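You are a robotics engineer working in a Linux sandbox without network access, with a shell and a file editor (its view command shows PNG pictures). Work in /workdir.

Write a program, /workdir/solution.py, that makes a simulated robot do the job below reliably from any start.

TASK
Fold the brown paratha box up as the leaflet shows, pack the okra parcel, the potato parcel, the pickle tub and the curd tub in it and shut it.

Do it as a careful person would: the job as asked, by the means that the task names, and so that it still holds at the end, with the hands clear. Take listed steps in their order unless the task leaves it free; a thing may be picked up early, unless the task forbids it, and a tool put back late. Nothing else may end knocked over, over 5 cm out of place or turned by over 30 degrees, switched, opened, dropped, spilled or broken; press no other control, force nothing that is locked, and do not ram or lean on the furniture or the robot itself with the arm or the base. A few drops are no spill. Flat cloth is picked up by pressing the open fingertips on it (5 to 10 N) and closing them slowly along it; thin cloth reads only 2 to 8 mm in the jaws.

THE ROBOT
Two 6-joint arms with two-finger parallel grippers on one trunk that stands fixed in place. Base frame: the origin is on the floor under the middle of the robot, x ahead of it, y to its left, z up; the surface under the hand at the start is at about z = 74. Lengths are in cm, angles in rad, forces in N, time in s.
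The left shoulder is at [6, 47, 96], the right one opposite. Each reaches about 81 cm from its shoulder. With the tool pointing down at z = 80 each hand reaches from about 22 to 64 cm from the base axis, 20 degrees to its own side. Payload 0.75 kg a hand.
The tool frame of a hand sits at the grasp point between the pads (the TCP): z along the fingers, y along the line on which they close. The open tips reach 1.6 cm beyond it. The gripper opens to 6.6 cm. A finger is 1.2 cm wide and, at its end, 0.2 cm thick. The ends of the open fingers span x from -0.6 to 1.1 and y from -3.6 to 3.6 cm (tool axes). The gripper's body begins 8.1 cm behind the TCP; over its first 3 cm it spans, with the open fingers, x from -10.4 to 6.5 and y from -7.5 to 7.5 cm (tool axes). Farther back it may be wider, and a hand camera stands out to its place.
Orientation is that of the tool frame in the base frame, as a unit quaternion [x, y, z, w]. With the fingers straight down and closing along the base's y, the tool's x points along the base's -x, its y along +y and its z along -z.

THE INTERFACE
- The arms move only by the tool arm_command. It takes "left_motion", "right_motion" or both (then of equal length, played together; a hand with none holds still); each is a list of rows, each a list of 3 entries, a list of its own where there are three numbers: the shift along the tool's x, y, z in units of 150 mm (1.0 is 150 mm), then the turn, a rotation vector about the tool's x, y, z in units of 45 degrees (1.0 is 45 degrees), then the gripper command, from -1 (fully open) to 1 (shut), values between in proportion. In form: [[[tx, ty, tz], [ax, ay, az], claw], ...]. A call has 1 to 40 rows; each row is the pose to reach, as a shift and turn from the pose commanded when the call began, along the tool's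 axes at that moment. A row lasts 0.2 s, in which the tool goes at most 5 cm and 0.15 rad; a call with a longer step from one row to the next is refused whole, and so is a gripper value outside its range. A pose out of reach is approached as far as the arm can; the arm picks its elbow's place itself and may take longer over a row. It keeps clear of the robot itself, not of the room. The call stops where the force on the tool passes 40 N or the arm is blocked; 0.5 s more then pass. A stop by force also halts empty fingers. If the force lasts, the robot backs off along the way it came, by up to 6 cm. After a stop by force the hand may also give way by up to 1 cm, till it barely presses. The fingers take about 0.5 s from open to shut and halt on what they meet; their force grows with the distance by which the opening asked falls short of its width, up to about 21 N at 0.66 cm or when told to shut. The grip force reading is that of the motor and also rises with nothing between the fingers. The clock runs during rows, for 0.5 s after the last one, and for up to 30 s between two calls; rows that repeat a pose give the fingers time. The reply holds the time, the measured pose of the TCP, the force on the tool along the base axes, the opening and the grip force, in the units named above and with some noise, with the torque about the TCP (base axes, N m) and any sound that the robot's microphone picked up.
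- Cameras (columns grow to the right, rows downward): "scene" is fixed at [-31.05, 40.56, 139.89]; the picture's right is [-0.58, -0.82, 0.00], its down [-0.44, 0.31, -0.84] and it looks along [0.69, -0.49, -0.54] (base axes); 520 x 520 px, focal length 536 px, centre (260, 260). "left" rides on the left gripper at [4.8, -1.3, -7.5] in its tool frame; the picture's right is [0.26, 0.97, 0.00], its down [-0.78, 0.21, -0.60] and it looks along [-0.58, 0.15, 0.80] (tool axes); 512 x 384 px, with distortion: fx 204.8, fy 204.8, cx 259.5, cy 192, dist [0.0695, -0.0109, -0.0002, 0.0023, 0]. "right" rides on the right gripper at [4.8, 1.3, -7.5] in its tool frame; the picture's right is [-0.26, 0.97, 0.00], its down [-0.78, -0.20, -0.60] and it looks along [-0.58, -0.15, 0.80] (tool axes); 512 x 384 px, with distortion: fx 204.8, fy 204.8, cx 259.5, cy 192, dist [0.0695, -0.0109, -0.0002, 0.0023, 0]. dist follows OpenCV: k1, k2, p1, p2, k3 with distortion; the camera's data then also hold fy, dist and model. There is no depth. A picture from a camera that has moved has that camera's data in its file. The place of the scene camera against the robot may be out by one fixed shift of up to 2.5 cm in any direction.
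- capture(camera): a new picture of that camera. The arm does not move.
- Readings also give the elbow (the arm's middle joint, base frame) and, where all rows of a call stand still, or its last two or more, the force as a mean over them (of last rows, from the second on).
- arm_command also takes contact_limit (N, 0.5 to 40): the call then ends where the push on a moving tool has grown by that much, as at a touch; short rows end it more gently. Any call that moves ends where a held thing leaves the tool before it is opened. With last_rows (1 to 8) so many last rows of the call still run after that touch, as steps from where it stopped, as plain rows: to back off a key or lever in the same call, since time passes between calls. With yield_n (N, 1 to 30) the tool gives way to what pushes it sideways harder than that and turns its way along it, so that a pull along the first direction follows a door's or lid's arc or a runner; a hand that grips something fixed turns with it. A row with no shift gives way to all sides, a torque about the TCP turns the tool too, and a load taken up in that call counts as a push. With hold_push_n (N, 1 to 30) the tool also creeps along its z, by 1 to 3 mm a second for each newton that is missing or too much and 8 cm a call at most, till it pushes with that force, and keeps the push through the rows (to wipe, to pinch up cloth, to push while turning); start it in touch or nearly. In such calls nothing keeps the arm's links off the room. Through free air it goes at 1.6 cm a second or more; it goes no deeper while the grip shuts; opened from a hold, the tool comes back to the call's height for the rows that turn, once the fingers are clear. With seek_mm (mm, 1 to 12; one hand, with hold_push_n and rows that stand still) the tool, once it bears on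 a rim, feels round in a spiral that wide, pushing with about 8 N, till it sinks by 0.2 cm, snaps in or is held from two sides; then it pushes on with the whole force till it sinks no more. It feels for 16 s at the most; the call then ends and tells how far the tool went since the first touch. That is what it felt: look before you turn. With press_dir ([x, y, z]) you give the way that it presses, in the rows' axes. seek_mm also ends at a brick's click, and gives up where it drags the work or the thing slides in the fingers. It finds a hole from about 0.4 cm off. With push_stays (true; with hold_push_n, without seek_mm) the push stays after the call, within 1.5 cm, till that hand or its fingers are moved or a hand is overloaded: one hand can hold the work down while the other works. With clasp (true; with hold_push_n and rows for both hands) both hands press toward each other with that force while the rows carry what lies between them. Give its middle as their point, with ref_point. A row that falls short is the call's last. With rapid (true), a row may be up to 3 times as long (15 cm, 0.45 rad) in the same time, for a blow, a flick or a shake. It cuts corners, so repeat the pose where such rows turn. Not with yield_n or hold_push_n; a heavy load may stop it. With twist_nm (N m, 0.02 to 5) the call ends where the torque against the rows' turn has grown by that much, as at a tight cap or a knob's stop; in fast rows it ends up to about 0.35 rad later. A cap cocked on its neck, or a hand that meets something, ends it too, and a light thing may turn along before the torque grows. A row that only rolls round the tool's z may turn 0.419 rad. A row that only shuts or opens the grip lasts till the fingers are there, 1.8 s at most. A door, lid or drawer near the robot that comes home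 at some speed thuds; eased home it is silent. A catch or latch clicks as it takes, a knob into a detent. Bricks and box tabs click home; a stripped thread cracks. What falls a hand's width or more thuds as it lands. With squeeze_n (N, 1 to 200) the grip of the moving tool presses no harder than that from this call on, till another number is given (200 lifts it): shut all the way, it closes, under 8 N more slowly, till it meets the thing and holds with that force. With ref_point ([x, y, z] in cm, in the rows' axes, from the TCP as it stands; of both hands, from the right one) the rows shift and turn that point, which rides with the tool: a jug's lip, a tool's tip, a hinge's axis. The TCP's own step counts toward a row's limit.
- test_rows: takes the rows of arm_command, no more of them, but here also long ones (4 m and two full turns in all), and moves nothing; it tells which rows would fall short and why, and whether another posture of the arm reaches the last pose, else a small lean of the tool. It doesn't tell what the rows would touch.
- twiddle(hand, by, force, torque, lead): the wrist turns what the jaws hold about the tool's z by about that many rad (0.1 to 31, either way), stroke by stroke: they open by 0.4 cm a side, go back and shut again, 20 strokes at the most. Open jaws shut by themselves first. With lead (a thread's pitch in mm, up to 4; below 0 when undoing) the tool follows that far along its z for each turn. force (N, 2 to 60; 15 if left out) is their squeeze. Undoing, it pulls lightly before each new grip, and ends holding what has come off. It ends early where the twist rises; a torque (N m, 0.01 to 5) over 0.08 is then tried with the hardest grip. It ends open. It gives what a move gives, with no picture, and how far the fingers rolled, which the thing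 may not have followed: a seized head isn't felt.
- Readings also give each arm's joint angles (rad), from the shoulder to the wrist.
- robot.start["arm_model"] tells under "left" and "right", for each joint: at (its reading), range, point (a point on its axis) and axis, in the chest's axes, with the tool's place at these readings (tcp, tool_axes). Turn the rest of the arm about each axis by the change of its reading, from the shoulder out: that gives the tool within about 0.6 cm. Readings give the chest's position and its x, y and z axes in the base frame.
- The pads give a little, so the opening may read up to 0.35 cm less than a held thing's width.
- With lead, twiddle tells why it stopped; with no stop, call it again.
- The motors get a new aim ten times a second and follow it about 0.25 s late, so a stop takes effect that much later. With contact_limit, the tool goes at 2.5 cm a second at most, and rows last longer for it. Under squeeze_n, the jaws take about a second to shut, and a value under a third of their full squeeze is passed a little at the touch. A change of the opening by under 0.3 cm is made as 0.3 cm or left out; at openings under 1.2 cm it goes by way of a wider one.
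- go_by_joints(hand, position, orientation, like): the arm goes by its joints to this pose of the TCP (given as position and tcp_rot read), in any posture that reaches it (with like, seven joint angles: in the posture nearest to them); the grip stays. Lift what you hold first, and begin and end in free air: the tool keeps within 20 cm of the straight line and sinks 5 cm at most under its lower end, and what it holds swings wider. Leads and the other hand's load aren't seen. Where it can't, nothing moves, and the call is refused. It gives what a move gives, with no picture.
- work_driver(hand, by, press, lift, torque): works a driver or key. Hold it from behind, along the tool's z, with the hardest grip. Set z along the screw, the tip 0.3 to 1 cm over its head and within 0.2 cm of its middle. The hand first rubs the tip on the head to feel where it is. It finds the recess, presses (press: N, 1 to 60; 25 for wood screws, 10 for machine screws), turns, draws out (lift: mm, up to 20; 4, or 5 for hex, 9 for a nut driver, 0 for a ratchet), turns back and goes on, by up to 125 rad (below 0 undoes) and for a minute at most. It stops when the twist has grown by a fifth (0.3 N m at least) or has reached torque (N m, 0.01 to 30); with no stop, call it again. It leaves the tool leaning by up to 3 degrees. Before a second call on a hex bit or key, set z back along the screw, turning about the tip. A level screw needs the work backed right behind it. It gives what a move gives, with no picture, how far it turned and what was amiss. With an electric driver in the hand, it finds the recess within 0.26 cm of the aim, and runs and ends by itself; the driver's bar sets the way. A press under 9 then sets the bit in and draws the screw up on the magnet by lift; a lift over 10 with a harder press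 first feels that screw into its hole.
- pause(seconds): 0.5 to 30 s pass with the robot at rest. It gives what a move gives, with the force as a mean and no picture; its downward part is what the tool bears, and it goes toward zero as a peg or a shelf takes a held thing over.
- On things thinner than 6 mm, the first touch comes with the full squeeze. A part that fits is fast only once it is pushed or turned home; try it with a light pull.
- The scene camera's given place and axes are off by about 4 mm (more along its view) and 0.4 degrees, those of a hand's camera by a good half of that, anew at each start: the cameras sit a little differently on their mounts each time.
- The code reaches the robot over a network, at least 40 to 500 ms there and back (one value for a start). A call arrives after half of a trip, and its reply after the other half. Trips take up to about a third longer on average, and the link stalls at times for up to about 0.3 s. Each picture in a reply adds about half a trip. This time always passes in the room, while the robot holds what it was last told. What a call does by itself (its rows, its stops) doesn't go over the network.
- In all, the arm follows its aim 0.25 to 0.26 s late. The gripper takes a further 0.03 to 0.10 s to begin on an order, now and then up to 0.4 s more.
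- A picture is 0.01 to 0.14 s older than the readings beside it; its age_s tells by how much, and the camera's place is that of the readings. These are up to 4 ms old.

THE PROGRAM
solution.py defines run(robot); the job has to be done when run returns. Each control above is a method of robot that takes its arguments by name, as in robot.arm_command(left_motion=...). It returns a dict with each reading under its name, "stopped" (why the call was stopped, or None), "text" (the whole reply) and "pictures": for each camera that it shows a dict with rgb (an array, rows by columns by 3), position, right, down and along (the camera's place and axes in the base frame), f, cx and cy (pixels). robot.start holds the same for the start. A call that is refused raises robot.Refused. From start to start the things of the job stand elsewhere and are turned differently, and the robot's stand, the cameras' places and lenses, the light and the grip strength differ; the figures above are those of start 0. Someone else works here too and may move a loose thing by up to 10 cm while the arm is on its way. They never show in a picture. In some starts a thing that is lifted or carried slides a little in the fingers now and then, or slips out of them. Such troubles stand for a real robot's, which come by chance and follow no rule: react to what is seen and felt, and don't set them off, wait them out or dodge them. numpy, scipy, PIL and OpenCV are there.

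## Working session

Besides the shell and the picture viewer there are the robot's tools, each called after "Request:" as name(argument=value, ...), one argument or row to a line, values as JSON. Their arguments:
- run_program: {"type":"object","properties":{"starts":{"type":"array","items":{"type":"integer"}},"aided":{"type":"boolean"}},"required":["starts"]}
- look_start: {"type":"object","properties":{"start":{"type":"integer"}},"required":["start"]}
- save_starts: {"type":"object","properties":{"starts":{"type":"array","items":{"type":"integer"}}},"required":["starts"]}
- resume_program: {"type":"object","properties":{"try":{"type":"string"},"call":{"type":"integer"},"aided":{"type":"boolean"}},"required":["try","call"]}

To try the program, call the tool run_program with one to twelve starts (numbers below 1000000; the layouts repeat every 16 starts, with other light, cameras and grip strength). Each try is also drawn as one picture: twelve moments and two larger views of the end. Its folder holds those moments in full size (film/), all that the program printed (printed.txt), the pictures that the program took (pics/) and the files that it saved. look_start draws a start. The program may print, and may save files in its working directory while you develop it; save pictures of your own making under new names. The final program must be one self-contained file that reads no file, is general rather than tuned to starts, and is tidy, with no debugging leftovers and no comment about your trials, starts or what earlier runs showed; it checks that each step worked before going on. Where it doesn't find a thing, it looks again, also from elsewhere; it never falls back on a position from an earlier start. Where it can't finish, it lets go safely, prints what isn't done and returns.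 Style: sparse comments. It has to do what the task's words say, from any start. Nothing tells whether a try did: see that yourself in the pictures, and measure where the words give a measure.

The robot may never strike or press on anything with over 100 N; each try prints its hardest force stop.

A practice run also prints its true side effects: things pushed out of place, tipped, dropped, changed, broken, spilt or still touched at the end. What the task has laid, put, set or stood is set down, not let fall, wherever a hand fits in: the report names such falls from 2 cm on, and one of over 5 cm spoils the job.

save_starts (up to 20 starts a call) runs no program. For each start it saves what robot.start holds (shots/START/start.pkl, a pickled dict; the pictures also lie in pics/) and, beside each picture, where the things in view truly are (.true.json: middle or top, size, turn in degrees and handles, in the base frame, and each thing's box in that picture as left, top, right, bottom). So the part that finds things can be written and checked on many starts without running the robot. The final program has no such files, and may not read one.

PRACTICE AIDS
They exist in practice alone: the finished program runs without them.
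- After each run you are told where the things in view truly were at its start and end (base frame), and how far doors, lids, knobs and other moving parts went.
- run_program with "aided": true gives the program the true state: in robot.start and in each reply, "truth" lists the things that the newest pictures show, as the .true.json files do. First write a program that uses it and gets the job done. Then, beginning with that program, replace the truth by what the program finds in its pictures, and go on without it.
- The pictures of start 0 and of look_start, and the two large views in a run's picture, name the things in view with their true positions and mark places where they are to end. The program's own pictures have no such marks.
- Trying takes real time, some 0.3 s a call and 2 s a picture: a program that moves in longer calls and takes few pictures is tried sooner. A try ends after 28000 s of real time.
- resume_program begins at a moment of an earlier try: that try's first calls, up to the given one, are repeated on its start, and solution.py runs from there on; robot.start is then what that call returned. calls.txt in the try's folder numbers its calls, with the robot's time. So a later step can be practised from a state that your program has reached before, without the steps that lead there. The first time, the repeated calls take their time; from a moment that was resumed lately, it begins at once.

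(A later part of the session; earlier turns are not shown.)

```bash
cd /workdir/src; cat works.py
```

```text
def flap_edge(width, angle):
    """The outer lower edge of a raised flap: how far out from its crease and how high."""
    a = math.radians(angle)
    return vec(width * math.cos(a) + 0.1 * math.sin(a), width * math.sin(a) - 0.1 * math.cos(a) + 0.1)


class Fold(Work):
    """Overbends a flap in strokes: one fingertip holds the card down, the other finger moves the flap."""

    LEAN, tries = 48, 10

    def __init__(self, shop, name, middle, out, side, width, peak, enough, spots):
        self.name, self.middle, self.out, self.side = name, middle, out, side
        self.width, self.peak, self.enough, self.spots = width, peak, enough, spots
        self.title, self.unsure, self.shapes = "fold the " + name, {name: (0, 111)}, [{name: 20}, {name: 90}]
        self.options = list(itertools.product((0, 10, -10, 20, -20), spots))
        self.reached = self.began = 0
        super().__init__(shop)

    def cost(self, option):
        return super().cost(option) + 0.15 * self.spots.index(option[1])

    def crease(self, card, skew, spot):
        return Crease(card, np.add(self.middle, spot * np.abs(self.out[::-1])), self.out, self.side, skew)

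    def poses(self, card, *option):
        k = self.crease(card, *option)
        poses = [k.pose(0, 1, 14, 0, FULL_GAP), k.pose(1, flap_edge(self.width, self.rest())[0] + 0.3, 0.2, 0, FULL_GAP)]
        poses += [k.pose(-1, -inside, 0.2, lean, gap) for inside, lean, gap in ((1, 14, 6), (3, 24, 6), (1, 36, 5), (3, 48, 5), (4, 48, 1))]
        return [(self.hand, p, R) for p, R, _ in poses]

    def lookouts(self, *option):
        """A low flap shows its angle best from outside, a steep one from inside."""
        k, rest = self.crease(self.card, *option), self.rest()
        asides = () if rest < 3 else ((8, 16, 0), (7, 15, 14), (4, 14, 14)) if rest < 45 else ((-9, 17, 0), (-7, 15, -12), (-4, 15, 0))
        return [(self.hand, *k.pose(0, *aside, FULL_GAP)[:2]) for aside in asides + ((1, 14, 0),)]

    def rest(self):
        return max(self.card[self.name], 0)

    def load(self):
        """How far what the flap carries stands out beyond its edge, and how high."""
        return 0.0, 0.0

    def done(self):
        return self.rest() > self.enough and (self.reached > self.peak - 9 or self.began > self.enough)

    def setback(self):
        return 0.3 * (self.rest() < self.began + 5)

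    def do(self, *option):
        rig, hand = self.rig, self.hand
        k, self.began = self.crease(self.card, *option), self.rest()
        rest = self.began if self.began > 6 else 0
        inside, depth = self.take(k, rest)
        self.reached = self.bend(k, rest, inside, depth) if rest or rig.squeeze(hand) > 3.5 else 0
        springs_to = self.card[self.name] = max(rest, 0.61 * (self.reached - 16))
        along, fingers = self.tip(k, -1)[0], rig.pose(hand)[1][:, 2]
        lean = math.degrees(math.atan2(fingers @ k.out, -fingers[2]))
        rows = rig.rows(hand, [k.pose(-1, along, 0.3, lean, rig.gap(hand)), k.pose(-1, along, 0.5, lean, FULL_GAP)], 0.35)
        away = [k.pose(-1, along, 1.0, max(0, min(lean, springs_to - 80)), FULL_GAP),
                k.pose(-1, along + 0.3, 8 + 0.6 * self.load()[1], 0, FULL_GAP), self.shop.lookout(self, option)[1:]]
        if self.reached > 130:
            self.shop.touched({name: (-28, 0) for name, panel in Card.PANELS.items() if panel[0] == self.name})
        if not rig.play(hand, rig.rows(hand, away, after=rows)):
            raise Balked

    def take(self, k, rest):
        """Sets the fingers astride the flap; tells how far inside the one stands and how deep the other has the edge."""
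        rig, hand = self.rig, self.hand
        (out, depth), (overhang, rim) = flap_edge(self.width, rest), self.load()
        end = flap_edge(self.width, self.peak)
        gap = min(FULL_GAP, out + max(3.2, 0.5 - end[0] - end[1] * math.tan(math.radians(self.LEAN))))
        lean = -2.2 if depth < 0.9 else 0
        if depth + rim < 1.5:
            self.go(k.pose(1, out + 0.3, depth + 2.5, lean, gap), k.pose(1, out + 0.3, 0.45, lean, gap), within=0.08, squeeze_n=200)
            inside = gap - out - 0.3
        else:
            far = max(out, 0.1) + overhang
            self.go(k.pose(1, far + 0.9, depth + rim + 2.5, lean, gap), k.pose(1, far + 0.9, 0.8, lean, gap), squeeze_n=200)
            self.go(k.pose(1, far - 0.2, 0.6, lean, gap), step=0.45)
            k.point = k.point + (self.tip(k, 1)[0] - far - 0.05) * k.out
            inside = rig.gap(hand) - far
        self.trim = np.zeros(3)
        for force in (4, 12):
            self.bear(k, [k.pose(-1, -inside, 0.17, lean, rig.gap(hand), gap)] * 2, -force * UP)
        if lean < 0:
            lowest = self.tip(k, 1)[1]
            while lean < 1.5 and self.tip(k, 1)[1] < lowest + 0.012:
                lowest, lean = min(lowest, self.tip(k, 1)[1]), lean + 0.25
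                self.bear(k, [k.pose(-1, -inside, 0.17, lean, rig.gap(hand), gap)], -16 * UP)
        if depth < 1.5:
            self.bear(k, [k.pose(-1, -inside, 0.17, lean, inside + out, inside + out - 0.6)] * 3, -18 * UP, squeeze_n=9)
            k.point = k.point + (self.tip(k, 1)[0] - out + 0.05) * k.out
        if self.tip(k, -1)[1] > 0.9:
            raise Balked
        return -self.tip(k, -1)[0], depth - self.tip(k, 1)[1]

    def bend(self, k, rest, inside, depth):
        """Leans the hand inwards and closes it as the flap goes over, till it slips or jams; tells the angle reached."""
        rig, gentle = self.rig, inside < 2.15
        steps = []
        for angle in np.arange(rest + 3, min(self.peak, 51 if not rest else 40 + 24 * inside if gentle else 180) + 1, 3.0):
            reach = flap_edge(self.width, angle) + (inside, -0.17)
            span, slope = np.linalg.norm(reach), math.degrees(math.atan2(reach[1], reach[0]))
            lean = max(slope - math.degrees(math.asin(min(1, depth / span))), angle - 80, 0)
            if lean > self.LEAN and angle - self.LEAN < 42:
                break
            lean = min(lean, self.LEAN)
            gap = span * math.cos(math.radians(slope - lean))
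            if angle > 90 + lean:
                gap = (inside * math.sin(math.radians(angle)) + 0.17) / math.sin(math.radians(angle - lean))
            steps.append((angle, k.pose(-1, -inside, 0.17, lean, gap, max(0.01, gap - (0.8 if gentle else 0.35)))))
        reached, least = rest, np.inf
        for group in np.array_split(np.arange(len(steps)), len(steps) // 4 or 1):
            angles, ways = zip(*(steps[i] for i in group)) if len(group) else ([rest], [])
            if not self.bear(k, ways, -26 * UP - 4 * k.out, 0.5, squeeze_n=10 if not rest else 12 if gentle else 200):
                break
            if not rest and rig.squeeze(self.hand) < 1:
                break
            lag = (rig.pose(self.hand)[0] - rig.goal(self.hand)[0]) @ k.out
            if angles[-1] < 105 and lag > least + 0.45:
                break
            reached, least = angles[-1], min(least, lag)
        return reached


class FrontWall(Fold):
    """Raises the front wall, with its inner wall already bent, far enough for a finger to get under it."""

    def __init__(self, shop):
        super().__init__(shop, "front wall", (0, 9.95), (0, 1), -1, 5.72, 68, 22, (-2, 0, 2))
        self.unsure = {"front wall": (0, 60)}
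        self.shapes = [{}]

    def load(self):
        return max(0, 5.1 * math.cos(math.radians(self.rest() + self.card["wall top"] + self.card["inner wall"] + 2))), 5.1

    def done(self):
        return self.rest() > self.enough


class Ear(Work):
    """Turns an ear in: one fingertip stands inside the corner, the other sweeps round it."""

    ANCHOR, PEAK = vec(-2.3, -2.6), 135
    options = [(0, 1), (0, -1)]

    def __init__(self, shop, sx, sy):
        self.signs = vec(sx, sy)
        self.name = "%s %s ear" % ("left" if sx > 0 else "right", "front" if sy > 0 else "back")
        self.title, self.unsure = "turn in the " + self.name, {self.name: (0, 111)}
        super().__init__(shop)

    def cost(self, option):
        return super().cost(option) + 0.5 * (option[1] < 0)

    def pose(self, card, way, anchor, finger, height):
        span = np.subtract(finger, anchor)
        k = Crease(card, self.signs * np.add(anchor, (9.6, 9.7)), self.signs * unit(span), -way * self.signs[1])
        return k, k.pose(-1, 0, height, 4, min(FULL_GAP, np.linalg.norm(span)))

    def sweep(self, angle):
        clear = 0.85 - 0.75 * min(1, angle / 110)
        return (3.0 + 0.6 * angle / self.PEAK) * polar(angle + 90) + clear * polar(angle)

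    def poses(self, card, _, way):
        stations = [((2.7, 1.8), 14), ((2.7, 1.8), 0.2)] + [(self.sweep(angle), 0.2) for angle in (0, 70, self.PEAK)]
        return [(self.hand, *self.pose(card, way, self.ANCHOR, *station)[1][:2]) for station in stations]

    def done(self):
        return self.card[self.name] > 55

    def do(self, _, way):
        def pose(finger, height, anchor=self.ANCHOR):
            return self.pose(self.card, way, anchor, finger, height)

        self.go(*(pose((2.7, 1.8), height, (-1.9, -2.9))[1] for height in (7, 1.0)), squeeze_n=200)
        k, down = pose((1.6, 2.7), 0.17)
        self.trim = np.zeros(3)
        self.bear(k, [pose((1.6, 2.7), 0.6)[1], down], -4 * UP)
        self.bear(k, [down] * 2, -14 * UP)
        steps = [pose(self.sweep(angle), 0.17) for angle in range(0, self.PEAK + 1, 15)]
        for i in range(0, len(steps), 2):
            self.bear(steps[i][0], [step[1] for step in steps[i:i + 2]], -18 * UP, 0.5)
        k, eased = pose((-1.2, 3.5), 0.17)
        self.bear(k, [eased], -6 * UP)
        self.card[self.name] = 72
        self.move(pose((-1.2, 3.5), 1)[1], pose((-1.2, 3.5), 8)[1])


class Roll(Work):
    """The right hand holds the floor down; the left raises the front wall, rolls the inner wall over and pinches
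    both together. Then the right presses on their top till the tabs click."""

    hand, title = "left", "roll the front wall over and latch it"
    options = list(itertools.product((-25, -15, -33), (12, 0, 22)))
    unsure = {"front wall": (15, 65)}
    LOCKS = ["front wall", "wall top", "inner wall", "left side", "right side", "left front ear", "right front ear"]

    def cost(self, option):
        return self.handicap[option] + abs(option[0] + 25) / 12 + abs(option[1] - 12) / 25

    @staticmethod
    def creases(card, skew, hold_skew):
        return Crease(card, (-1.5, 9.95), (0, 1), -1, skew), Crease(card, (1.5, -7.5), (1, 0), -1, hold_skew), Crease(card, (7, 9.6), (1, 0), -1)

    @staticmethod
    def under(angle, clear=0.0):
        """The place of a fingertip whose finger bears the front wall at this angle."""
        steep = max(angle, 55)
        along, height = 5.72 * polar(angle) - 1.4 * polar(steep) + (0.1 + clear) * polar(steep - 90)
        return vec(along, max(height + 0.1, 0.55))

    @staticmethod
    def rolling(k, angle):
        """One finger behind the front wall, the other tip on the inner wall as it points down by this angle."""
        s = np.clip(angle / 60, 0, 1)
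        inner = vec(0.3 - 0.75 * s, 5.75 - 0.45 * s) - 4 * polar(angle) + 0.1 * polar(angle + 90)
        lean, along = math.radians(np.interp(angle, (-15, 40, 70, 90), (33, 22, 10, 4))), 0.4 - 0.3 * s
        return k.between(vec(along, inner[1] - (along - inner[0]) * math.tan(lean)), inner, 0.2)

    @staticmethod
    def pinching(k):
        return k.pose(1, 0.1, 1.0, -1, 0.65, 0)

    def poses(self, card, *option):
        k, hold, top = self.creases(card, *option)
        left = [k.pose(1, *self.under(angle, 0.7), lean, FULL_GAP) for angle, lean in ((25, -35), (86, -43))]
        left += [self.rolling(k, angle) for angle in (-15, 40, 90)] + [self.pinching(k)]
        right = [hold.pose(0, 0, height, 0, 3) for height in (15, 0.2)] + [top.pose(0, 0, height, -30, 0) for height in (9, 5.5)]
        return [("right", p, R) for p, R, _ in right] + [("left", p, R) for p, R, _ in left]

    def done(self):
        return bool(self.card.locked)

    def follow(self, ways, trimmed, **options):
        """Moves on by a little; what the hand falls short of along some directions is added to the next move."""
        self.move(*[(p + self.trim, R, gap) for p, R, gap in ways], step=0.5, **options)
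        lack = ways[-1][0] - self.rig.pose(self.hand)[0]
        self.trim = self.trim + 0.6 * sum(np.clip(lack @ direction, -0.5, 0.5) * direction for direction in trimmed)
        if lack[2] < -1.3:
            raise Balked

    def do(self, *option):
        rig, card, shop = self.rig, self.card, self.shop
        _, hold, _ = self.creases(card, *option)
        self.go(hold.pose(0, 0, 8, 0, 3), hold.pose(0, 0, 1, 0, 3), hand="right")
        for force in (5, 20):
            self.move(*[hold.pose(0, 0, 0.2, 0, 3)] * 2, hand="right", push=-force * UP, at=hold.offset(0, 3))
        shop.fly("left", *shop.vantage("left", card.at(0, 8), card.at(-5, 23, 21)))
        if shop.track("left") < 0.5:
            raise Balked
        k, _, top = self.creases(card, *option)
        first = self.under(card["front wall"], 0.7)
        shop.fly("left", *k.pose(1, *(first + 7 * polar(55)), -35, FULL_GAP))
        self.go(k.pose(1, *first, -35, FULL_GAP), step=2, squeeze_n=200)
        self.trim, clicks = np.zeros(3), rig.clicks
        for angles in np.array_split(np.linspace(card["front wall"], 75, 9), 3) + [(80,), (83,), (85,), (86,)]:
            self.follow([k.pose(1, *self.under(angle), np.interp(angle, (60, 83), (-35, -43)), FULL_GAP) for angle in angles], (k.out, UP))
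        card["front wall"] = 48
        self.follow([k.pose(1, *self.under(86), -42, 5.6)] * 2, (k.out, UP))
        for angles in np.split(np.arange(-15, 91, 5), (1, 2, 3, 4, 5, 7, 9, 12, 15, 18, 21)):
            self.follow([self.rolling(k, angle) for angle in angles], (k.out,), push=-3 * UP)
        card["wall top"] = 28
        self.move(*[self.pinching(k)] * 3, squeeze_n=7)
        self.latch(top)
        if rig.clicks > clicks:
            card.locked = self.LOCKS
            for name in self.LOCKS:
                card[name] = 90
        rig.grip("left", 3 if card.locked else FULL_GAP)
        self.move(k.pose(0, -0.2, 11, -10, rig.opening["left"]))

    def latch(self, top):
        (p, R), clicks = self.rig.goal("right"), self.rig.clicks
        self.go((p + 9 * UP, R), top.pose(0, 0, 9, -30, 0), top.pose(0, 0, 6.4, -30, 0), hand="right", within=0.08)
        for force in (3, 12, 20, 27, 33, 38, 44, 50, 50):
            self.rig.move("right", *[top.pose(0, 0, 5.5, -30, 0)] * 2, push=-force * UP)
            if self.rig.clicks > clicks + 1:
                break
        self.move(top.pose(0, 0, 9, -30, 0), hand="right")


class Held(Work):
    """A step for which the left hand holds the box by its front wall."""

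    def holding(self, card, skew, height, gap=2.2):
        return Crease(card, (-2.5, 9.72), (0, 1), -1, skew).pose(0, 0, height, 0, gap)

    def cost(self, option):
        return self.handicap[option] + abs(option[0] + 20) / 25

    def poses(self, card, skew, *option):
        look = Crease(card, (-5, -14), (0, -1), 1).pose(0, 0, 17, 0, 0)
        return ([("right", p, R) for p, R, _ in [look] + self.reaching(card, *option)]
                + [("left", *self.holding(card, skew, height)[:2]) for height in (11, 2.5)])

    def do(self, skew, *option):
        rig, shop = self.rig, self.shop
        shop.fly("left", *self.holding(self.card, skew, 11))
        for height in (7, 2.5):
            self.go(self.holding(self.card, skew, height), hand="left")
        rig.grip("left", 0, squeeze_n=200)
        if not 0.2 < rig.gap("left") < 1.2 or shop.track("right") < 0.5:
            raise Balked
        self.work(*option)
        p, R = rig.goal("left")
        rig.grip("left", 2.2)
        self.move((p + 8 * UP, R), hand="left")


class BackEars(Held):
    """Overbends the back ears, so that they rest out of the back wall's way."""

    title = "set the back ears square"
    options = list(itertools.product((-25, -12, -35), (-12, 0, 12), (25, 12, 0)))
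    unsure = {"left back ear": (50, 111), "right back ear": (50, 111)}

    def cost(self, option):
        return super().cost(option) + abs(option[1] + 12) / 60 + abs(option[2] - 25) / 60

    @staticmethod
    def pushing(card, sign, skew, angle, height=3.7, clear=0.0):
        normal = polar(-angle)
        x, y = 3.2 * polar(-angle - 90) + normal * (0.1 + clear + vec(0.6, 0.45))
        return Crease(card, (sign * (9.6 + x), y - 9.7), (0, -1), 1, skew).pose(0, 0, height, 0, 0)

    def reaching(self, card, *skews):
        return [self.pushing(card, sign, skew, angle) for sign, skew in zip((1, -1), skews) for angle in (70, 166)]

    def done(self):
        return min(self.card[name] for name in self.unsure) > 81

    def work(self, *skews):
        for sign, skew, name in zip((1, -1), skews, self.unsure):
            first = min(self.card[name], 70)
            self.go(*(self.pushing(self.card, sign, skew, first, height, 1) for height in (9, 3.7)))
            self.move(*(self.pushing(self.card, sign, skew, angle) for angle in (80, 95, 110, 125, 140, 155, 166)), step=0.6)
            self.card[name] = 90
            self.move(*(self.pushing(self.card, sign, skew, *way) for way in ((130,), (90,), (80, 3.7, 0.5), (80, 9, 0.5))), step=1.5)


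class BackWall(Held):
    """Takes the lid by its flap and swings it over the box, which creases the back wall."""

    title = "raise the back wall"
    options = list(itertools.product((-25, -12, -35), (0, 12, -12)))
    shapes = [{"back wall": 10}, {"back wall": 90}]
    unsure = {"back wall": (0, 60), "lid": (-30, 30), "lid flap": (40, 100)}

    def cost(self, option):
        return super().cost(option) + abs(option[1]) / 25

    @staticmethod
    def swung(card, skew, angle, gap=0, up=0.0, pull=-0.15):
        flap = (24.5 + pull) * polar(angle) + (2.4 + up) * polar(min(angle + 63, 135))
        return Crease(card, (0, -9.95), (0, -1), 1, skew).pose(0, *flap, min(angle - 27, 45), gap)

    def reaching(self, card, skew):
        return [self.swung(card, skew, angle) for angle in range(0, 104, 17)]

    def done(self):
        return lid_end(self.card)[1] > 2.2

    def work(self, skew):
        card = self.card
        first = math.degrees(math.atan2(*lid_end(card)[::-1]))
        self.shop.fly("right", *self.swung(card, skew, first, 3, 9, 0))
        self.go(self.swung(card, skew, first, 3, 0, 0), step=2)
        self.rig.grip("right", 0, squeeze_n=200)
        self.move(*(self.swung(card, skew, angle) for angle in np.linspace(first, 103, 21)))
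        self.move(*(self.swung(card, skew, angle) for angle in range(95, 29, -5)))
        self.rig.grip("right", 3)
        card["back wall"], card["lid"] = 20, -2
        self.move(self.swung(card, skew, 30, 3, 6))


def on_lid(wall, lid, distance, off=0.0):
    """A place on the lid's outside, as seen along the back wall's lower crease."""
    return 5.28 * polar(wall) + distance * polar(wall + lid) + off * polar(wall + lid - 90) + (0, 0.1)


def lid_end(card):
    return on_lid(card["back wall"], card["lid"], 19.22)
```

```bash
cd /workdir/src; cat items.py pack.py
```

```text
class Top:
    """A picture cast onto a level plane, in square cells."""

    def __init__(self, view, middle, half, cell):
        self.cell = cell
        self.points = np.mgrid[-half:half:cell, -half:half:cell, 0:1].transpose(1, 2, 3, 0)[:, :, 0] + middle
        pixels = view.project(self.points)
        self.light, self.red, self.yellow = (view.sample(image, pixels) for image in view.colours)
        rays = self.points - view.p
        self.seen = view.sample(view.open, pixels) * (np.hypot(rays[..., 0], rays[..., 1]) < -1.4 * rays[..., 2])
        self.grey = self.tinted(-0.17, -0.24, 0.16) * np.clip(4 * (self.light + 0.1), 0, 1)

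    def tinted(self, red, yellow, within):
        return self.seen * np.clip(2 - 1.5 * np.hypot(self.red - red, self.yellow - yellow) / within, 0, 1)

    def stencil(self, heading):
        """Distances from the middle along and across a heading."""
        x, y = np.mgrid[-int(3 / self.cell):int(3 / self.cell) + 1, -int(3 / self.cell):int(3 / self.cell) + 1] * self.cell
        return np.abs(x * math.cos(heading) + y * math.sin(heading)), np.abs(y * math.cos(heading) - x * math.sin(heading))

    def within(self, margin):
        return np.clip(0.5 + margin / self.cell, 0, 1)

    def mean(self, image, weights):
        return cv2.filter2D(np.float32(image), -1, np.float32(weights / weights.sum()), borderType=cv2.BORDER_CONSTANT)


class Item:
    """A thing to pack. Its place is x, y, the height of its foot and the heading of the label on its top."""

    def __init__(self, name, slot):
        self.name, self.slot, self.place = name, slot, None

    def apart(self, points, place=None):
        """How far points lie outside the thing, as seen from above."""
        place = self.place if place is None else place
        local = np.abs((points[..., :2] - place[:2]) @ rot_z(place[3])[:2, :2]) - self.HALF
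        return np.linalg.norm(np.maximum(local, 0), axis=-1) + np.minimum(local.max(-1), 0) - self.RADIUS

    def match(self, view, middle, half, cell, headings):
        top = Top(view, middle, half, cell)
        features = self.features(top)
        scores = np.array([self.likeness(top, *features, *top.stencil(heading)) for heading in headings])
        k, i, j = np.unravel_index(scores.argmax(), scores.shape)
        return scores[k, i, j], top.points[i, j], headings[k]

    def spot(self, view, near, reach):
        """Looks for the thing round a place whose height it has; tells if it is there."""
        _, middle, heading = self.match(view, near[:3] + self.HEIGHT * UP, reach + 3, 0.25, np.radians(np.arange(0, 180, 15)))
        self.score, middle, heading = self.match(view, middle, 3.5, 0.1, heading + np.radians(np.arange(-10, 11, 2)))
        if self.score > 0.55:
            self.place = vec(*middle[:2], near[2], heading)
        return self.score > 0.55


class Parcel(Item):
    HALF, RADIUS, WIDTH, HEIGHT, TURNS = (2.2, 6.25), 0, 4.4, 2.4, np.radians([0, 180])

    def __init__(self, name, slot, tint):
        super().__init__(name, slot)
        self.tint = tint

    def features(self, top):
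        return top.tinted(*self.tint, 0.45), top.grey

    @staticmethod
    def likeness(top, label, foil, u, v):
        inside = top.within(np.minimum(1.6 - u, 1.12 - v))
        rim = top.within(np.minimum(1.95 - u, 1.6 - v)) - inside
        return (top.mean(label, inside) - top.mean(label, rim)) * np.minimum(2 * top.mean(foil, (u < 1.6) * (v > 1.6) * (v < 2.5)), 1)


class Tub(Item):
    HALF, RADIUS, WIDTH, HEIGHT, TURNS = (0, 0), 2.5, 5.0, 2.8, np.radians(np.arange(0, 360, 30))


class Pickle(Tub):
    @staticmethod
    def features(top):
        return [top.seen * np.clip(3 * (top.red - top.yellow - 0.3), 0, 1), top.seen]

    @staticmethod
    def likeness(top, red, seen, u, v):
        label = top.within(np.minimum(1.9 - u, 0.65 - v))
        return top.mean(red, top.within(2.45 - np.hypot(u, v)) - label) * top.mean(seen - red, label)


class Curd(Tub):
    def features(self, top):
        paper = cv2.morphologyEx(top.light, cv2.MORPH_CLOSE, np.ones((2 * int(0.5 / top.cell) + 1,) * 2))
        white = top.tinted(-0.17, -0.24, 0.16) * np.clip(5 * (paper - 0.2), 0, 1)
        ink = np.clip((paper - top.light - 0.03) / 0.12, 0, 1)
        gx, gy = np.gradient(top.light, top.cell)
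        outline = np.zeros_like(ink)
        for x, y in map(polar, range(0, 360, 15)):
            step = cv2.dilate(np.float32(np.clip(np.abs(x * gx + y * gy) / (np.hypot(gx, gy) + 0.03), 0, 1) ** 4), np.ones((2, 2)))
            outline += np.roll(step, np.round(-self.RADIUS / top.cell * vec(x, y)).astype(int), (0, 1)) / 24
        return white * ink, white * (1 - ink), np.minimum(outline / 0.5, 1)

    @staticmethod
    def likeness(top, ink, white, outline, u, v):
        text = top.within(np.minimum(1.85 - u, 0.6 - v))
        lid = top.within(2.4 - np.hypot(u, v)) - text
        return 1.3 * top.mean(ink, text) * top.mean(white, lid) ** 2 * outline


def order():
    return [Parcel("okra parcel", (0, -5.8, 90), (-0.82, 0.34)), Parcel("potato parcel", (0, 0.05, 90), (0.44, 0.5)),
            Pickle("pickle tub", (3.7, 5.5, 0)), Curd("curd tub", (-3.7, 5.5, 0))]


class Shut(Work):
    """Lifts the lid over from behind, then spans it with the open fingers, which bend its flap in behind the front wall."""

    title, tries = "shut the lid with its flaps inside", 3
    options = [(0,), (12,), (24,), (-12,)]
    shapes = [{}, {"back wall": 90, "lid": 20}]
    SWING = [(25, 10, 16), (45, 14, 14), (65, 16, 11), (80, 18, 9), (90, 20, 8), (90, 35, 9), (90, 50, 12), (90, 62, 14.5)]

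    @staticmethod
    def hinge(card, skew):
        return Crease(card, (0, -9.95), (0, -1), 1, skew)

    @staticmethod
    def spanning(k, lid, lean, gap, off=0.15):
        return k.pose(1, *on_lid(90, lid, 14.52, off), lean, gap)

    def tucking(self, k, lid, flap):
        along, down = vec(4.8, 0.2) + 3.2 * polar(flap)
        return self.spanning(k, lid, math.degrees(math.atan2(down, along)) + lid - 90, math.hypot(along, down))

    def lifting(self, k, wall, lid):
        """The way of the shut fingers down behind the lid, in under it and up with it."""
        swing = [station for station in self.SWING if sum(station[:2]) > min(wall + lid + 5, 135)]
        under = on_lid(wall, lid, swing[0][2], 3)
        if wall + lid < 30:
            under = vec(21, np.clip(on_lid(wall, lid, 19.22)[1] - 1.2, 0.5, 1.5))
        entry = [k.pose(0, *place, -50, 0) for place in ((29.5, 16), (29, max(3, under[1])), under)]
        return entry, [k.pose(1, *on_lid(w, l, d, 0.15), -50 + 0.6 * max(0, w + l - 125), 0) for w, l, d in swing]

    def poses(self, card, skew):
        k, slid = self.hinge(card, skew), self.hinge(card.posed(card.place + card.towards(0, 3)), skew)
        entry, swing = self.lifting(k, 18, 0)
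        look = Crease(card, (-5, -4), (0, -1), 1).pose(0, 0, 18, 0, 0)
        ways = [look] + entry + swing[::2] + [self.spanning(slid, 62, -34, FULL_GAP), self.tucking(slid, 81, 100), self.spanning(slid, 90, 0, 3)]
        return [("right", p, R) for p, R, _ in ways]

    def observe(self, lid, low=45):
        self.card["back wall"], self.card["lid"] = 90, lid
        self.shop.touched({"back wall": (low, 96), "lid": (15, 99), "lid flap": (25, 99)})
        return self.shop.track("left") > 0.5

    def done(self):
        return self.card["back wall"] + self.card["lid"] > 173

    def do(self, skew):
        rig, card, shop = self.rig, self.card, self.shop
        k = self.hinge(card, skew)
        entry, swing = self.lifting(k, card["back wall"], card["lid"])
        shop.fly("right", *entry[0])
        shop.fly("left", *shop.vantage("left", card.at(0, 3, 3), card.at(-9, 26, 22)))
        self.go(*entry[1:], squeeze_n=200, within=0.3)
        card["back wall"], card["lid"] = 90, 52
        self.move(*swing, step=1.5)
        self.move(*(self.spanning(k, 62, -34, gap) for gap in (0, 3, FULL_GAP)))
        card.state[:2] += card.towards(0, 2)[:2]
        if not self.observe(52, 84):
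            raise Balked
        k = self.hinge(card, skew)
        self.go(*(self.spanning(k, lid, lean, FULL_GAP) for lid, lean in ((62, -34), (66, -10), (70, 5))), step=0.8)
        for stations in (((70, 75), (70, 90), (70, 105), (70, 113)), ((75, 113), (80, 113)), ((81, 100),)):
            self.move(*(self.tucking(k, *station) for station in stations), step=0.3)
        self.move(*(self.spanning(k, *station) for station in ((82, 12, 5.6), (82, -8, 5.6), (85, -5, 3), (90, 0, 3))), step=0.6)
        self.move(*[self.spanning(k, 90, 0, 3)] * 2, push=-8 * UP)
        card["lid flap"] = 86
        self.move(self.spanning(k, 90, 0, 3, 2), step=1)
        self.move(self.spanning(k, 90, 0, 3, 14))

    def check(self, option):
        return self.observe(90) and self.done()


class Pack(Shut):
    """Carries the things into the box; what one hand cannot bring there is first set down between the hands."""

    title, shapes = "pack the box", [{}, {"back wall": 90}]
    GRASPS = list(itertools.product((0, 12, 24, -12), (0, 10, -10, 20, -20)))
    SPOTS = np.mgrid[24:53:2.0, -22:23:2.0].reshape(2, -1).T
    SEARCH = [(45, 14), (42, -6), (42, 32), (58, 8), (36, -26), (30, 10)]

    def __init__(self, shop, items):
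        super().__init__(shop)
        self.items, self.overview = items, None

    def liking(self, places):
        return np.minimum(-31 - places[:, 1], 0) / 4

    def slot(self, item, card):
        x, y, heading = item.slot
        return vec(*card.at(x, y, 0.2), card.heading + math.radians(heading))

    def poses(self, card, skew):
        return super().poses(card, skew) + [("right", *self.hold(self.slot(item, card), skew, 0)) for item in self.items[:2]]

    def packed(self, item):
        if item.place is None:
            return False
        off = item.place - self.slot(item, self.card)
        return np.abs(off[:2] @ rot_z(self.card.heading)[:2, :2]).max() < 1.1 and (isinstance(item, Tub) or abs(math.sin(off[3])) < 0.2)

    def check(self, option):
        return all(map(self.packed, self.items))

    @staticmethod
    def hold(places, skew, tilt):
        """The pose of a hand that holds a thing at this place, with the fingers leaning sideways and along their closing line."""
        R = rot_z(places[..., 3] - math.pi / 2) @ rot_about(0, math.radians(tilt)) @ DOWN @ rot_y(math.radians(skew))
        return places[..., :3] + 1.1 * UP - R @ vec(0.3, 0, 1.55), R

    def in_box(self, points):
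        """How far points lie inside the walls of the box."""
        return 9.45 - np.abs((points[..., :2] - self.card.centre[:2]) @ rot_z(self.card.heading)[:2, :2]).max(-1)

    def free(self, item, points):
        """How far points are from the other things and the walls of the box."""
        others = [other.apart(points) for other in self.items if other is not item and other.place is not None]
        return np.minimum.reduce(others + [np.abs(self.in_box(points))])

    def ease(self, hand, item, places):
        """For each grasp and place: the merit of the best way round to hold the thing, and the place turned that way."""
        arm = self.rig.arms[hand]
        turned = places[:, None] + item.TURNS[:, None] * (0, 0, 0, 1)
        tips = np.array([(x * (item.WIDTH / 2 + 0.7), y * 0.7, 0) for x in (1, -1) for y in (1, -1)])
        room = self.free(item, turned[..., None, :3] + tips @ rot_z(-turned[..., 3])).min(-1) + 0.5
        merit = []
        for skew, tilt in self.GRASPS:
            p, R = self.hold(turned, skew, tilt)
            slack = np.minimum.reduce([arm.slack(p, R), arm.slack(p + 7 * UP, R), room, np.ones_like(room)])
            spin = np.abs(arm.joints_for(p, R)[0][..., 5])
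            merit.append(slack - 1 + 4 * np.minimum(slack - 0.2, 0) - 0.1 * spin - abs(skew) / 120 - abs(tilt) / 25)
        return np.max(merit, -1), turned[np.arange(len(places)), np.argmax(merit, -1)]

    def leg(self, hand, item, sources, targets):
        """The merits of carries from a place to places, or from places to a place, and a function that gives one of them."""
        (take, sources), (put, targets) = self.ease(hand, item, sources), self.ease(hand, item, targets)
        merit, grasp = (take + put).max(0), (take + put).argmax(0)
        return merit, lambda k: (hand, self.GRASPS[grasp[k]], sources[grasp[k], k % sources.shape[1]], targets[grasp[k], k % targets.shape[1]])

    def spots(self, item):
        """Places on the bare table where a thing can be set down."""
        headings = np.radians(np.arange(0, 180, 30) if isinstance(item, Parcel) else [0])
        places = np.array([(x, y, TABLE, heading) for x, y in self.SPOTS for heading in headings])
        outline = np.mgrid[-1:2, -1:1.1:0.5, 0:1].reshape(3, -1).T * vec(*np.add(item.HALF, item.RADIUS) + (1.5, 0.7), 0)
        points = places[:, None, :3] + outline @ rot_z(-places[:, 3])
        room, view = self.shop.room, self.overview
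        pixels = view.project(points)
        covered = (view.sample(view.clear, pixels) - view.sample(view.bare, pixels)).mean(1)
        slack = np.minimum.reduce([room.clearance(points), points[..., 0].min(1) - room.edge, self.free(item, points).min(1) - 1,
                                   -2 - self.in_box(points).max(1), 2 - 6 * covered])
        return places[slack > 0], np.minimum(slack[slack > 0], 1.5) / 2

    def route(self, item):
        """The next carry of a thing: hand, grasp, and where it is taken and set down."""
        here, slot = item.place[None], self.slot(item, self.card)[None]
        merit, carry = max((self.leg(hand, item, here, slot) for hand in HANDS), key=lambda leg: leg[0][0])
        best, way = merit[0], carry(0)
        if best < -2:
            spots, liking = self.spots(item)
            for giver, taker in (HANDS, HANDS[::-1]) if len(spots) else ():
                merit, carry = self.leg(giver, item, here, spots)
                merit = merit + self.leg(taker, item, spots, slot)[0] + liking - 1
                if merit.max() > best:
                    best, way = merit.max(), carry(merit.argmax())
        if best < -12:
            raise Trouble("the hands do not reach the " + item.name)
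        return way

    def foot(self, point):
        return TABLE + (0.2 if self.in_box(point) > 0 else 0.4 if self.shop.room.clearance(point[None] * (1, 1, 0) + TABLE * UP) < -1 else 0)

    def sight(self, item, view, near, reach):
        if not item.spot(view, vec(*near[:2], self.foot(near[:3])), reach):
            return False
        return item.spot(view, vec(*item.place[:2], self.foot(item.place[:3])), 0.5)

    def find(self, item):
        """Looks for a thing round where it was last seen, then all over the table."""
        shop = self.shop
        for x, y in ([] if item.place is None else [item.place[:2]]) + self.SEARCH + [self.card.centre[:2]]:
            hand, target = HANDS[int(y < -12)], vec(x, y, TABLE + 2)
            self.rig.park(HANDS[hand == "left"], shop.over)
            shop.fly(hand, *shop.vantage(hand, target, target + (-10, 5 if hand == "left" else -5, 22)))
            self.overview = shop.eyes.view(hand)
            found = [other for other in self.items if (other is item or not self.packed(other)) and self.sight(other, self.overview, target, 27)]
            if item in found:
                return
        raise Trouble("the %s was not found" % item.name)

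    def fetch(self, item):
        """Hovers over a thing till it is where the hand expects it, and carries it on."""
        rig, shop = self.rig, self.shop
        hand, grasp, source, target = self.route(item)
        p, R = self.hold(source, *grasp)
        rig.park(HANDS[hand == "left"], shop.over)
        shop.fly(hand, p + 8 * UP, R, 6.2)
        if not self.sight(item, shop.eyes.view(hand), source, 12):
            return self.find(item)
        turn = wrap(2 * (item.place[3] - source[3])) / 2 if isinstance(item, Parcel) else 0
        if np.linalg.norm(item.place[:2] - source[:2]) > 1.3 or abs(turn) > 0.15:
            return None
        p, R = self.hold(vec(*item.place[:3], source[3] + turn), *grasp)
        self.go((p + 3 * UP, R), hand=hand)
        self.go((p, R), hand=hand, step=1.5, within=0.25)
        rig.grip(hand, 0, squeeze_n=5)
        rig.grip(hand, 0)
        arrived = self.bring(hand, item, *self.hold(target, *grasp))
        if not arrived:
            self.bring(hand, item, p, R)
        p, R = rig.goal(hand)
        rig.grip(hand, min(rig.gap(hand) + 1.0, FULL_GAP))
        self.move((p + 3 * UP, R), (p + 8 * UP, R, 6.2), hand=hand)
        item.place = target if arrived else vec(*p[:2], *item.place[2:])
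        if not (arrived and self.sight(item, shop.eyes.view(hand), target, 6)):
            self.find(item)

    def holds(self, hand, item):
        return item.WIDTH - 0.9 < self.rig.gap(hand) < item.WIDTH + 0.7

    def bring(self, hand, item, p, R):
        """Lifts the held thing no higher than need be and sets it down at a pose; tells if nothing went amiss."""
        rig = self.rig
        height = 7.5 if self.in_box(np.linspace(rig.goal(hand)[0], p, 12)).max() > -8 else 4.6
        return (self.holds(hand, item) and rig.fly(hand, p + 4 * UP, R, 0, p[2] + height, carrying=True)
                and rig.go(hand, (p + 3.1 * UP, R), carrying=True) and self.holds(hand, item)
                and rig.move(hand, (p + 0.05 * UP, R), step=0.8, carrying=True))

    def do(self, skew):
        for item in self.items:
            for _ in range(9):
                if item.place is None:
                    self.find(item)
                if self.packed(item):
                    break
                try:
                    self.fetch(item)
                except Balked:
                    self.shop.withdraw()
                    self.find(item)
            else:
                raise Trouble("could not pack the " + item.name)
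```

```bash
cd /workdir/src; cat f3.py f5.py lib.py; ls ../runs | tail -30; head -c 1500 ../runs/065_start0/calls.txt; ls ../runs/065_start0 | head -20
```

```text
from lib import *
np.set_printoptions(precision=1, suppress=True, linewidth=200)
def grav(arm,q):
    # lever arms (cm) of elbow, wrist, hand point for joints 2,3,(4),5
    def pts(q):
        p,R=arm.forward(q); w=p-R[:,2]*arm.hand
        e=arm.shoulder+rot_z(arm.sign*q[0])@rot_y(q[1]+arm.crank)[:,2]*arm.upper
        return np.array([e[2],w[2],(p-R[:,2]*10-R[:,0]*1.5)[2]])
    z0=pts(q); return np.array([(pts(q+d)-z0)/1e-5 for d in 1e-5*np.eye(6)])@np.array([0.8,0.6,0.8])/100
for i in (0,2,5,6,7,10,13):
    out=pickle.load(open(glob.glob(f"/workdir/runs/06[67]_start{i}/fid.pkl")[0],"rb")); rig=Rig(Fake(i))
    for hand in HANDS:
        arm=rig.arms[hand]; rows=[]
        for k,(h,tag,t,q,p,F,T,tm) in enumerate(out):
            if h==hand and tag=="fly":
                a,b=out[k+1],out[k+2]; s=np.sign(a[1][1])
                rows.append((t,1e3*((b[2]-b[3])-(a[2]-a[3]))/2*s,1e3*((b[2]-b[3])+(a[2]-a[3]))/2,grav(arm,t)))
        T,Fr,S,G=map(np.array,zip(*rows))
        def model(x):
            o=[]
            for t,g in zip(T,G):
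                p,R=arm.forward(t); W=rot(x[3:6]/1e3); p0=rig.aim[hand][0]
                o.append(1e3*(t-arm.inverse(p0+W@(p-p0)+x[:3]/10,W@R,t)[0])+g*(0,x[6],x[7],x[8],x[8],0))
            return np.array(o)
        fit=least_squares(lambda x:np.r_[(model(x)-S).ravel(),x/30],np.zeros(9))
        r0=rotvec(DOWN@rig.aim[hand][1].T)*1e3
        print(i,hand[0],"off",fit.x[:6],"toDOWN",r0,"sag",fit.x[6:],"res",(model(fit.x)-S).std(0),"fric",Fr.mean(0),"j2",np.polyfit(-G[:,1],Fr[:,1],1),"j3",np.polyfit(-G[:,2],Fr[:,2],1))
print(G)
from lib import *
np.set_printoptions(precision=1, suppress=True, linewidth=200)
def grav(arm,q):
    def pts(q):
        p,R=arm.forward(q); w=p-R[:,2]*arm.hand
        e=arm.shoulder+rot_z(arm.sign*q[0])@rot_y(q[1]+arm.crank)[:,2]*arm.upper
        return np.array([e[2],w[2],p[2],(p-R[:,0]*10)[2]])
    z0=pts(q); g=np.array([(pts(q+d)-z0)/1e-5 for d in 1e-5*np.eye(6)])/100
    g[:,3]-=g[:,2]; g[:,2]-=g[:,1]; g[:,1]-=g[:,0]
    return g
S=[];ST=[]
for i in (0,2,5,6,7,10,13):
    out=pickle.load(open(glob.glob(f"/workdir/runs/06[67]_start{i}/fid.pkl")[0],"rb")); rig=Rig(Fake(i))
    for hand in HANDS:
        arm=rig.arms[hand]; p0,R0=rig.aim[hand]; W=DOWN@R0.T; pc=p0+(0,0,0.7)
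        def d(o):
            p1,R1=arm.forward(o[2]); return 1e3*(arm.inverse(pc+W@(p1-p0),W@R1,o[2])[0]-o[3])
        for k,o in enumerate(out):
            if o[0]==hand and o[1]=="fly":
                s=np.sign(out[k+1][1][1]); S.append((grav(arm,o[3]),(d(out[k+1])+d(out[k+2]))/2,(d(out[k+2])-d(out[k+1]))/2*s))
                if k+3<len(out) and out[k+3][1]=="wait": ST.append((grav(arm,o[3]),np.array([d(v) for v in out[k+3:k+12]]),s))
G,D,F=map(np.array,zip(*S)); co=[]
for j in range(6):
    x=np.linalg.lstsq(G[:,j],D[:,j],rcond=1e-3)[0]; co.append(x); print(j,x,(G[:,j]@x-D[:,j]).std(),(G[:,j]@x).mean(),(G[:,j]@x).std())
dr=lambda g:np.array([g[j]@co[j] for j in range(6)])
L=np.array([(-(v-dr(g))*s) for g,v,s in ST]); print(L.mean(0)); print(L.std(0))
DR=np.array([dr(g) for g,v,s in ST])
for j in (1,2,3,4): print(j,np.polyfit(np.abs(DR[:,j]),L[:,-2:,j].mean(1),1), np.polyfit(np.abs(np.array([dr(g) for g in G])[:,j]),F[:,j],1))
"""Offline harness."""
import os, sys, pickle, glob, time, json
D = os.path.dirname(os.path.abspath(__file__))
for _f in os.environ.get("PARTS", "kin.py rig.py see.py eyes.py room.py shop.py works.py items.py pack.py job.py").split():
    if os.path.exists(f"{D}/{_f}"): exec(compile(open(f"{D}/{_f}").read(), _f, "exec"))
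np.set_printoptions(precision=2, suppress=True, linewidth=200)
def start(i): return pickle.load(open(f"/workdir/shots/{i % 16}/start.pkl", "rb"))
class Fake:
    def __init__(s, i): s.start = start(i)
def load(f):
    d = pickle.load(open(f, "rb"))
    if d["pic"]["rgb"].ndim < 3: d["pic"]["rgb"] = cv2.imdecode(d["pic"]["rgb"], 1)
    return d
def true_state(card, T):
    b = T["brown paratha box"]; s = np.zeros(len(card.state))
    s[:2] = b["centre"][:2]; s[5] = wrap(math.radians(b["yaw"] + 180))
    for n in card.NAMES[1:]:
        if n in T: s[card.index(n)] = math.radians(T[n].get("now", 0))
    return s
def replay(run, i, last=20):
    fs = sorted(glob.glob(f"/workdir/runs/{run:03d}_start{i}/p*.pkl"))[:last]
    ds = [load(f) for f in fs]
    rig = Rig(Fake(i)); E = Eyes(rig)
    for h in HANDS: rig.arms[h].error = ds[-1]["error"][h]
    E.card.state = ds[-1]["state"]
    V = [View(d["pic"], rig.arms[d["pic"]["camera"]], E.tints[d["pic"]["camera"]]) for d in ds if d["pic"]["camera"] in HANDS]
    return rig, E, V, ds[-1]["truth"]
def view_of(f, i):
    d = load(f); h = d["pic"]["camera"]; arm = Arm(h, start(i)); arm.error = d["error"][h]
    return View(d["pic"], arm, d["tints"].astype(float)), d
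def draw(card, view, state=None, scale=1.5, extra=()):
    im = cv2.resize(view.rgb[:, :, ::-1] * (0.6 + 0.4 * view.clear[..., None]), None, fx=scale, fy=scale, interpolation=cv2.INTER_CUBIC).clip(0, 255).astype(np.uint8)
    for s, col in [(card.state if state is None else state, (0, 255, 0))] + [(e, (0, 0, 255)) for e in extra]:
        for q in card.outline_in(view, s)[1]: cv2.circle(im, tuple(int(v) for v in np.round((q + .5) * scale - .5)), 1, col, -1)
    return im[::-1, ::-1].copy()
def sheet(ims, cols, out="/workdir/v/m.png"):
    ims = list(ims) + [ims[0] * 0] * (-len(ims) % cols)
    cv2.imwrite(out, np.vstack([np.hstack(ims[i:i + cols]) for i in range(0, len(ims), cols)]))
061_start1
062_start1
063_start0
063_start13
063_start2
063_start3
063_start4
063_start5
063_start7
063_start8
064_start1
065_start0
065_start10
065_start11
065_start13
065_start2
065_start3
065_start4
065_start5
065_start6
065_start7
065_start8
065_start9
066_start0
066_start10
066_start2
066_start5
066_start6
066_start7
067_start13
1 0.1 s capture
2 0.2 s capture
3 1.7 s arm_command
4 3.9 s arm_command
5 4.0 s capture
6 7.6 s arm_command
7 7.7 s capture
8 13.9 s arm_command
9 13.9 s capture
10 15.8 s arm_command
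11 15.8 s capture
12 22.1 s arm_command
13 22.1 s capture
14 28.4 s arm_command
15 28.5 s capture
16 31.7 s arm_command
17 31.8 s capture
18 38.1 s arm_command
19 38.1 s capture
20 40.0 s arm_command
21 40.0 s capture
22 43.8 s arm_command
23 46.1 s arm_command
24 46.2 s capture
25 48.5 s arm_command
26 48.6 s capture
27 51.6 s arm_command
28 51.6 s capture
29 55.0 s arm_command
30 55.1 s capture
31 57.0 s arm_command
32 57.1 s capture
33 59.6 s arm_command
34 59.7 s capture
35 64.9 s arm_command
36 65.0 s capture
37 69.3 s arm_command
38 69.4 s capture
39 74.0 s arm_command
40 74.1 s capture
41 78.7 s arm_command
42 81.2 s arm_command
43 81.3 s capture
44 83.0 s arm_command
45 83.8 s arm_command
46 84.6 s arm_command
47 85.3 s arm_command
48 86.3 s arm_command
49 87.3 s arm_command
50 88.1 s arm_command
51 88.9 s arm_command
52 89.7 s arm_command
53 90.5 s arm_command
54 91.6 s arm_command
55 93.2 s arm_command
56 95.1 s arm_command
57 97.0 s arm_command
58 98.4 s arm_command
59 102.7 s arm_command
60 102.8 s capture
61 104.6 s arm_command
62 105.4 s arm_command
63 106.3 s arm_command
64 107.1 s arm_command
65 108.0 s arm_command
66 109.0 s arm_command
67 110.2 s arm_command
68 112.3 s arm_command
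69 113.9 s arm_command
70 115.2 s arm_command
71 117.1 s arm_command
72 121.5 s arm_command
73 121calls.txt
ck1.pkl
ck10.pkl
ck11.pkl
ck2.pkl
ck3.pkl
ck4.pkl
ck5.pkl
ck6.pkl
ck7.pkl
ck8.pkl
ck9.pkl
film
film.png
log.txt
p0001.pkl
p0002.pkl
p0005.pkl
p0007.pkl
p0009.pkl
```

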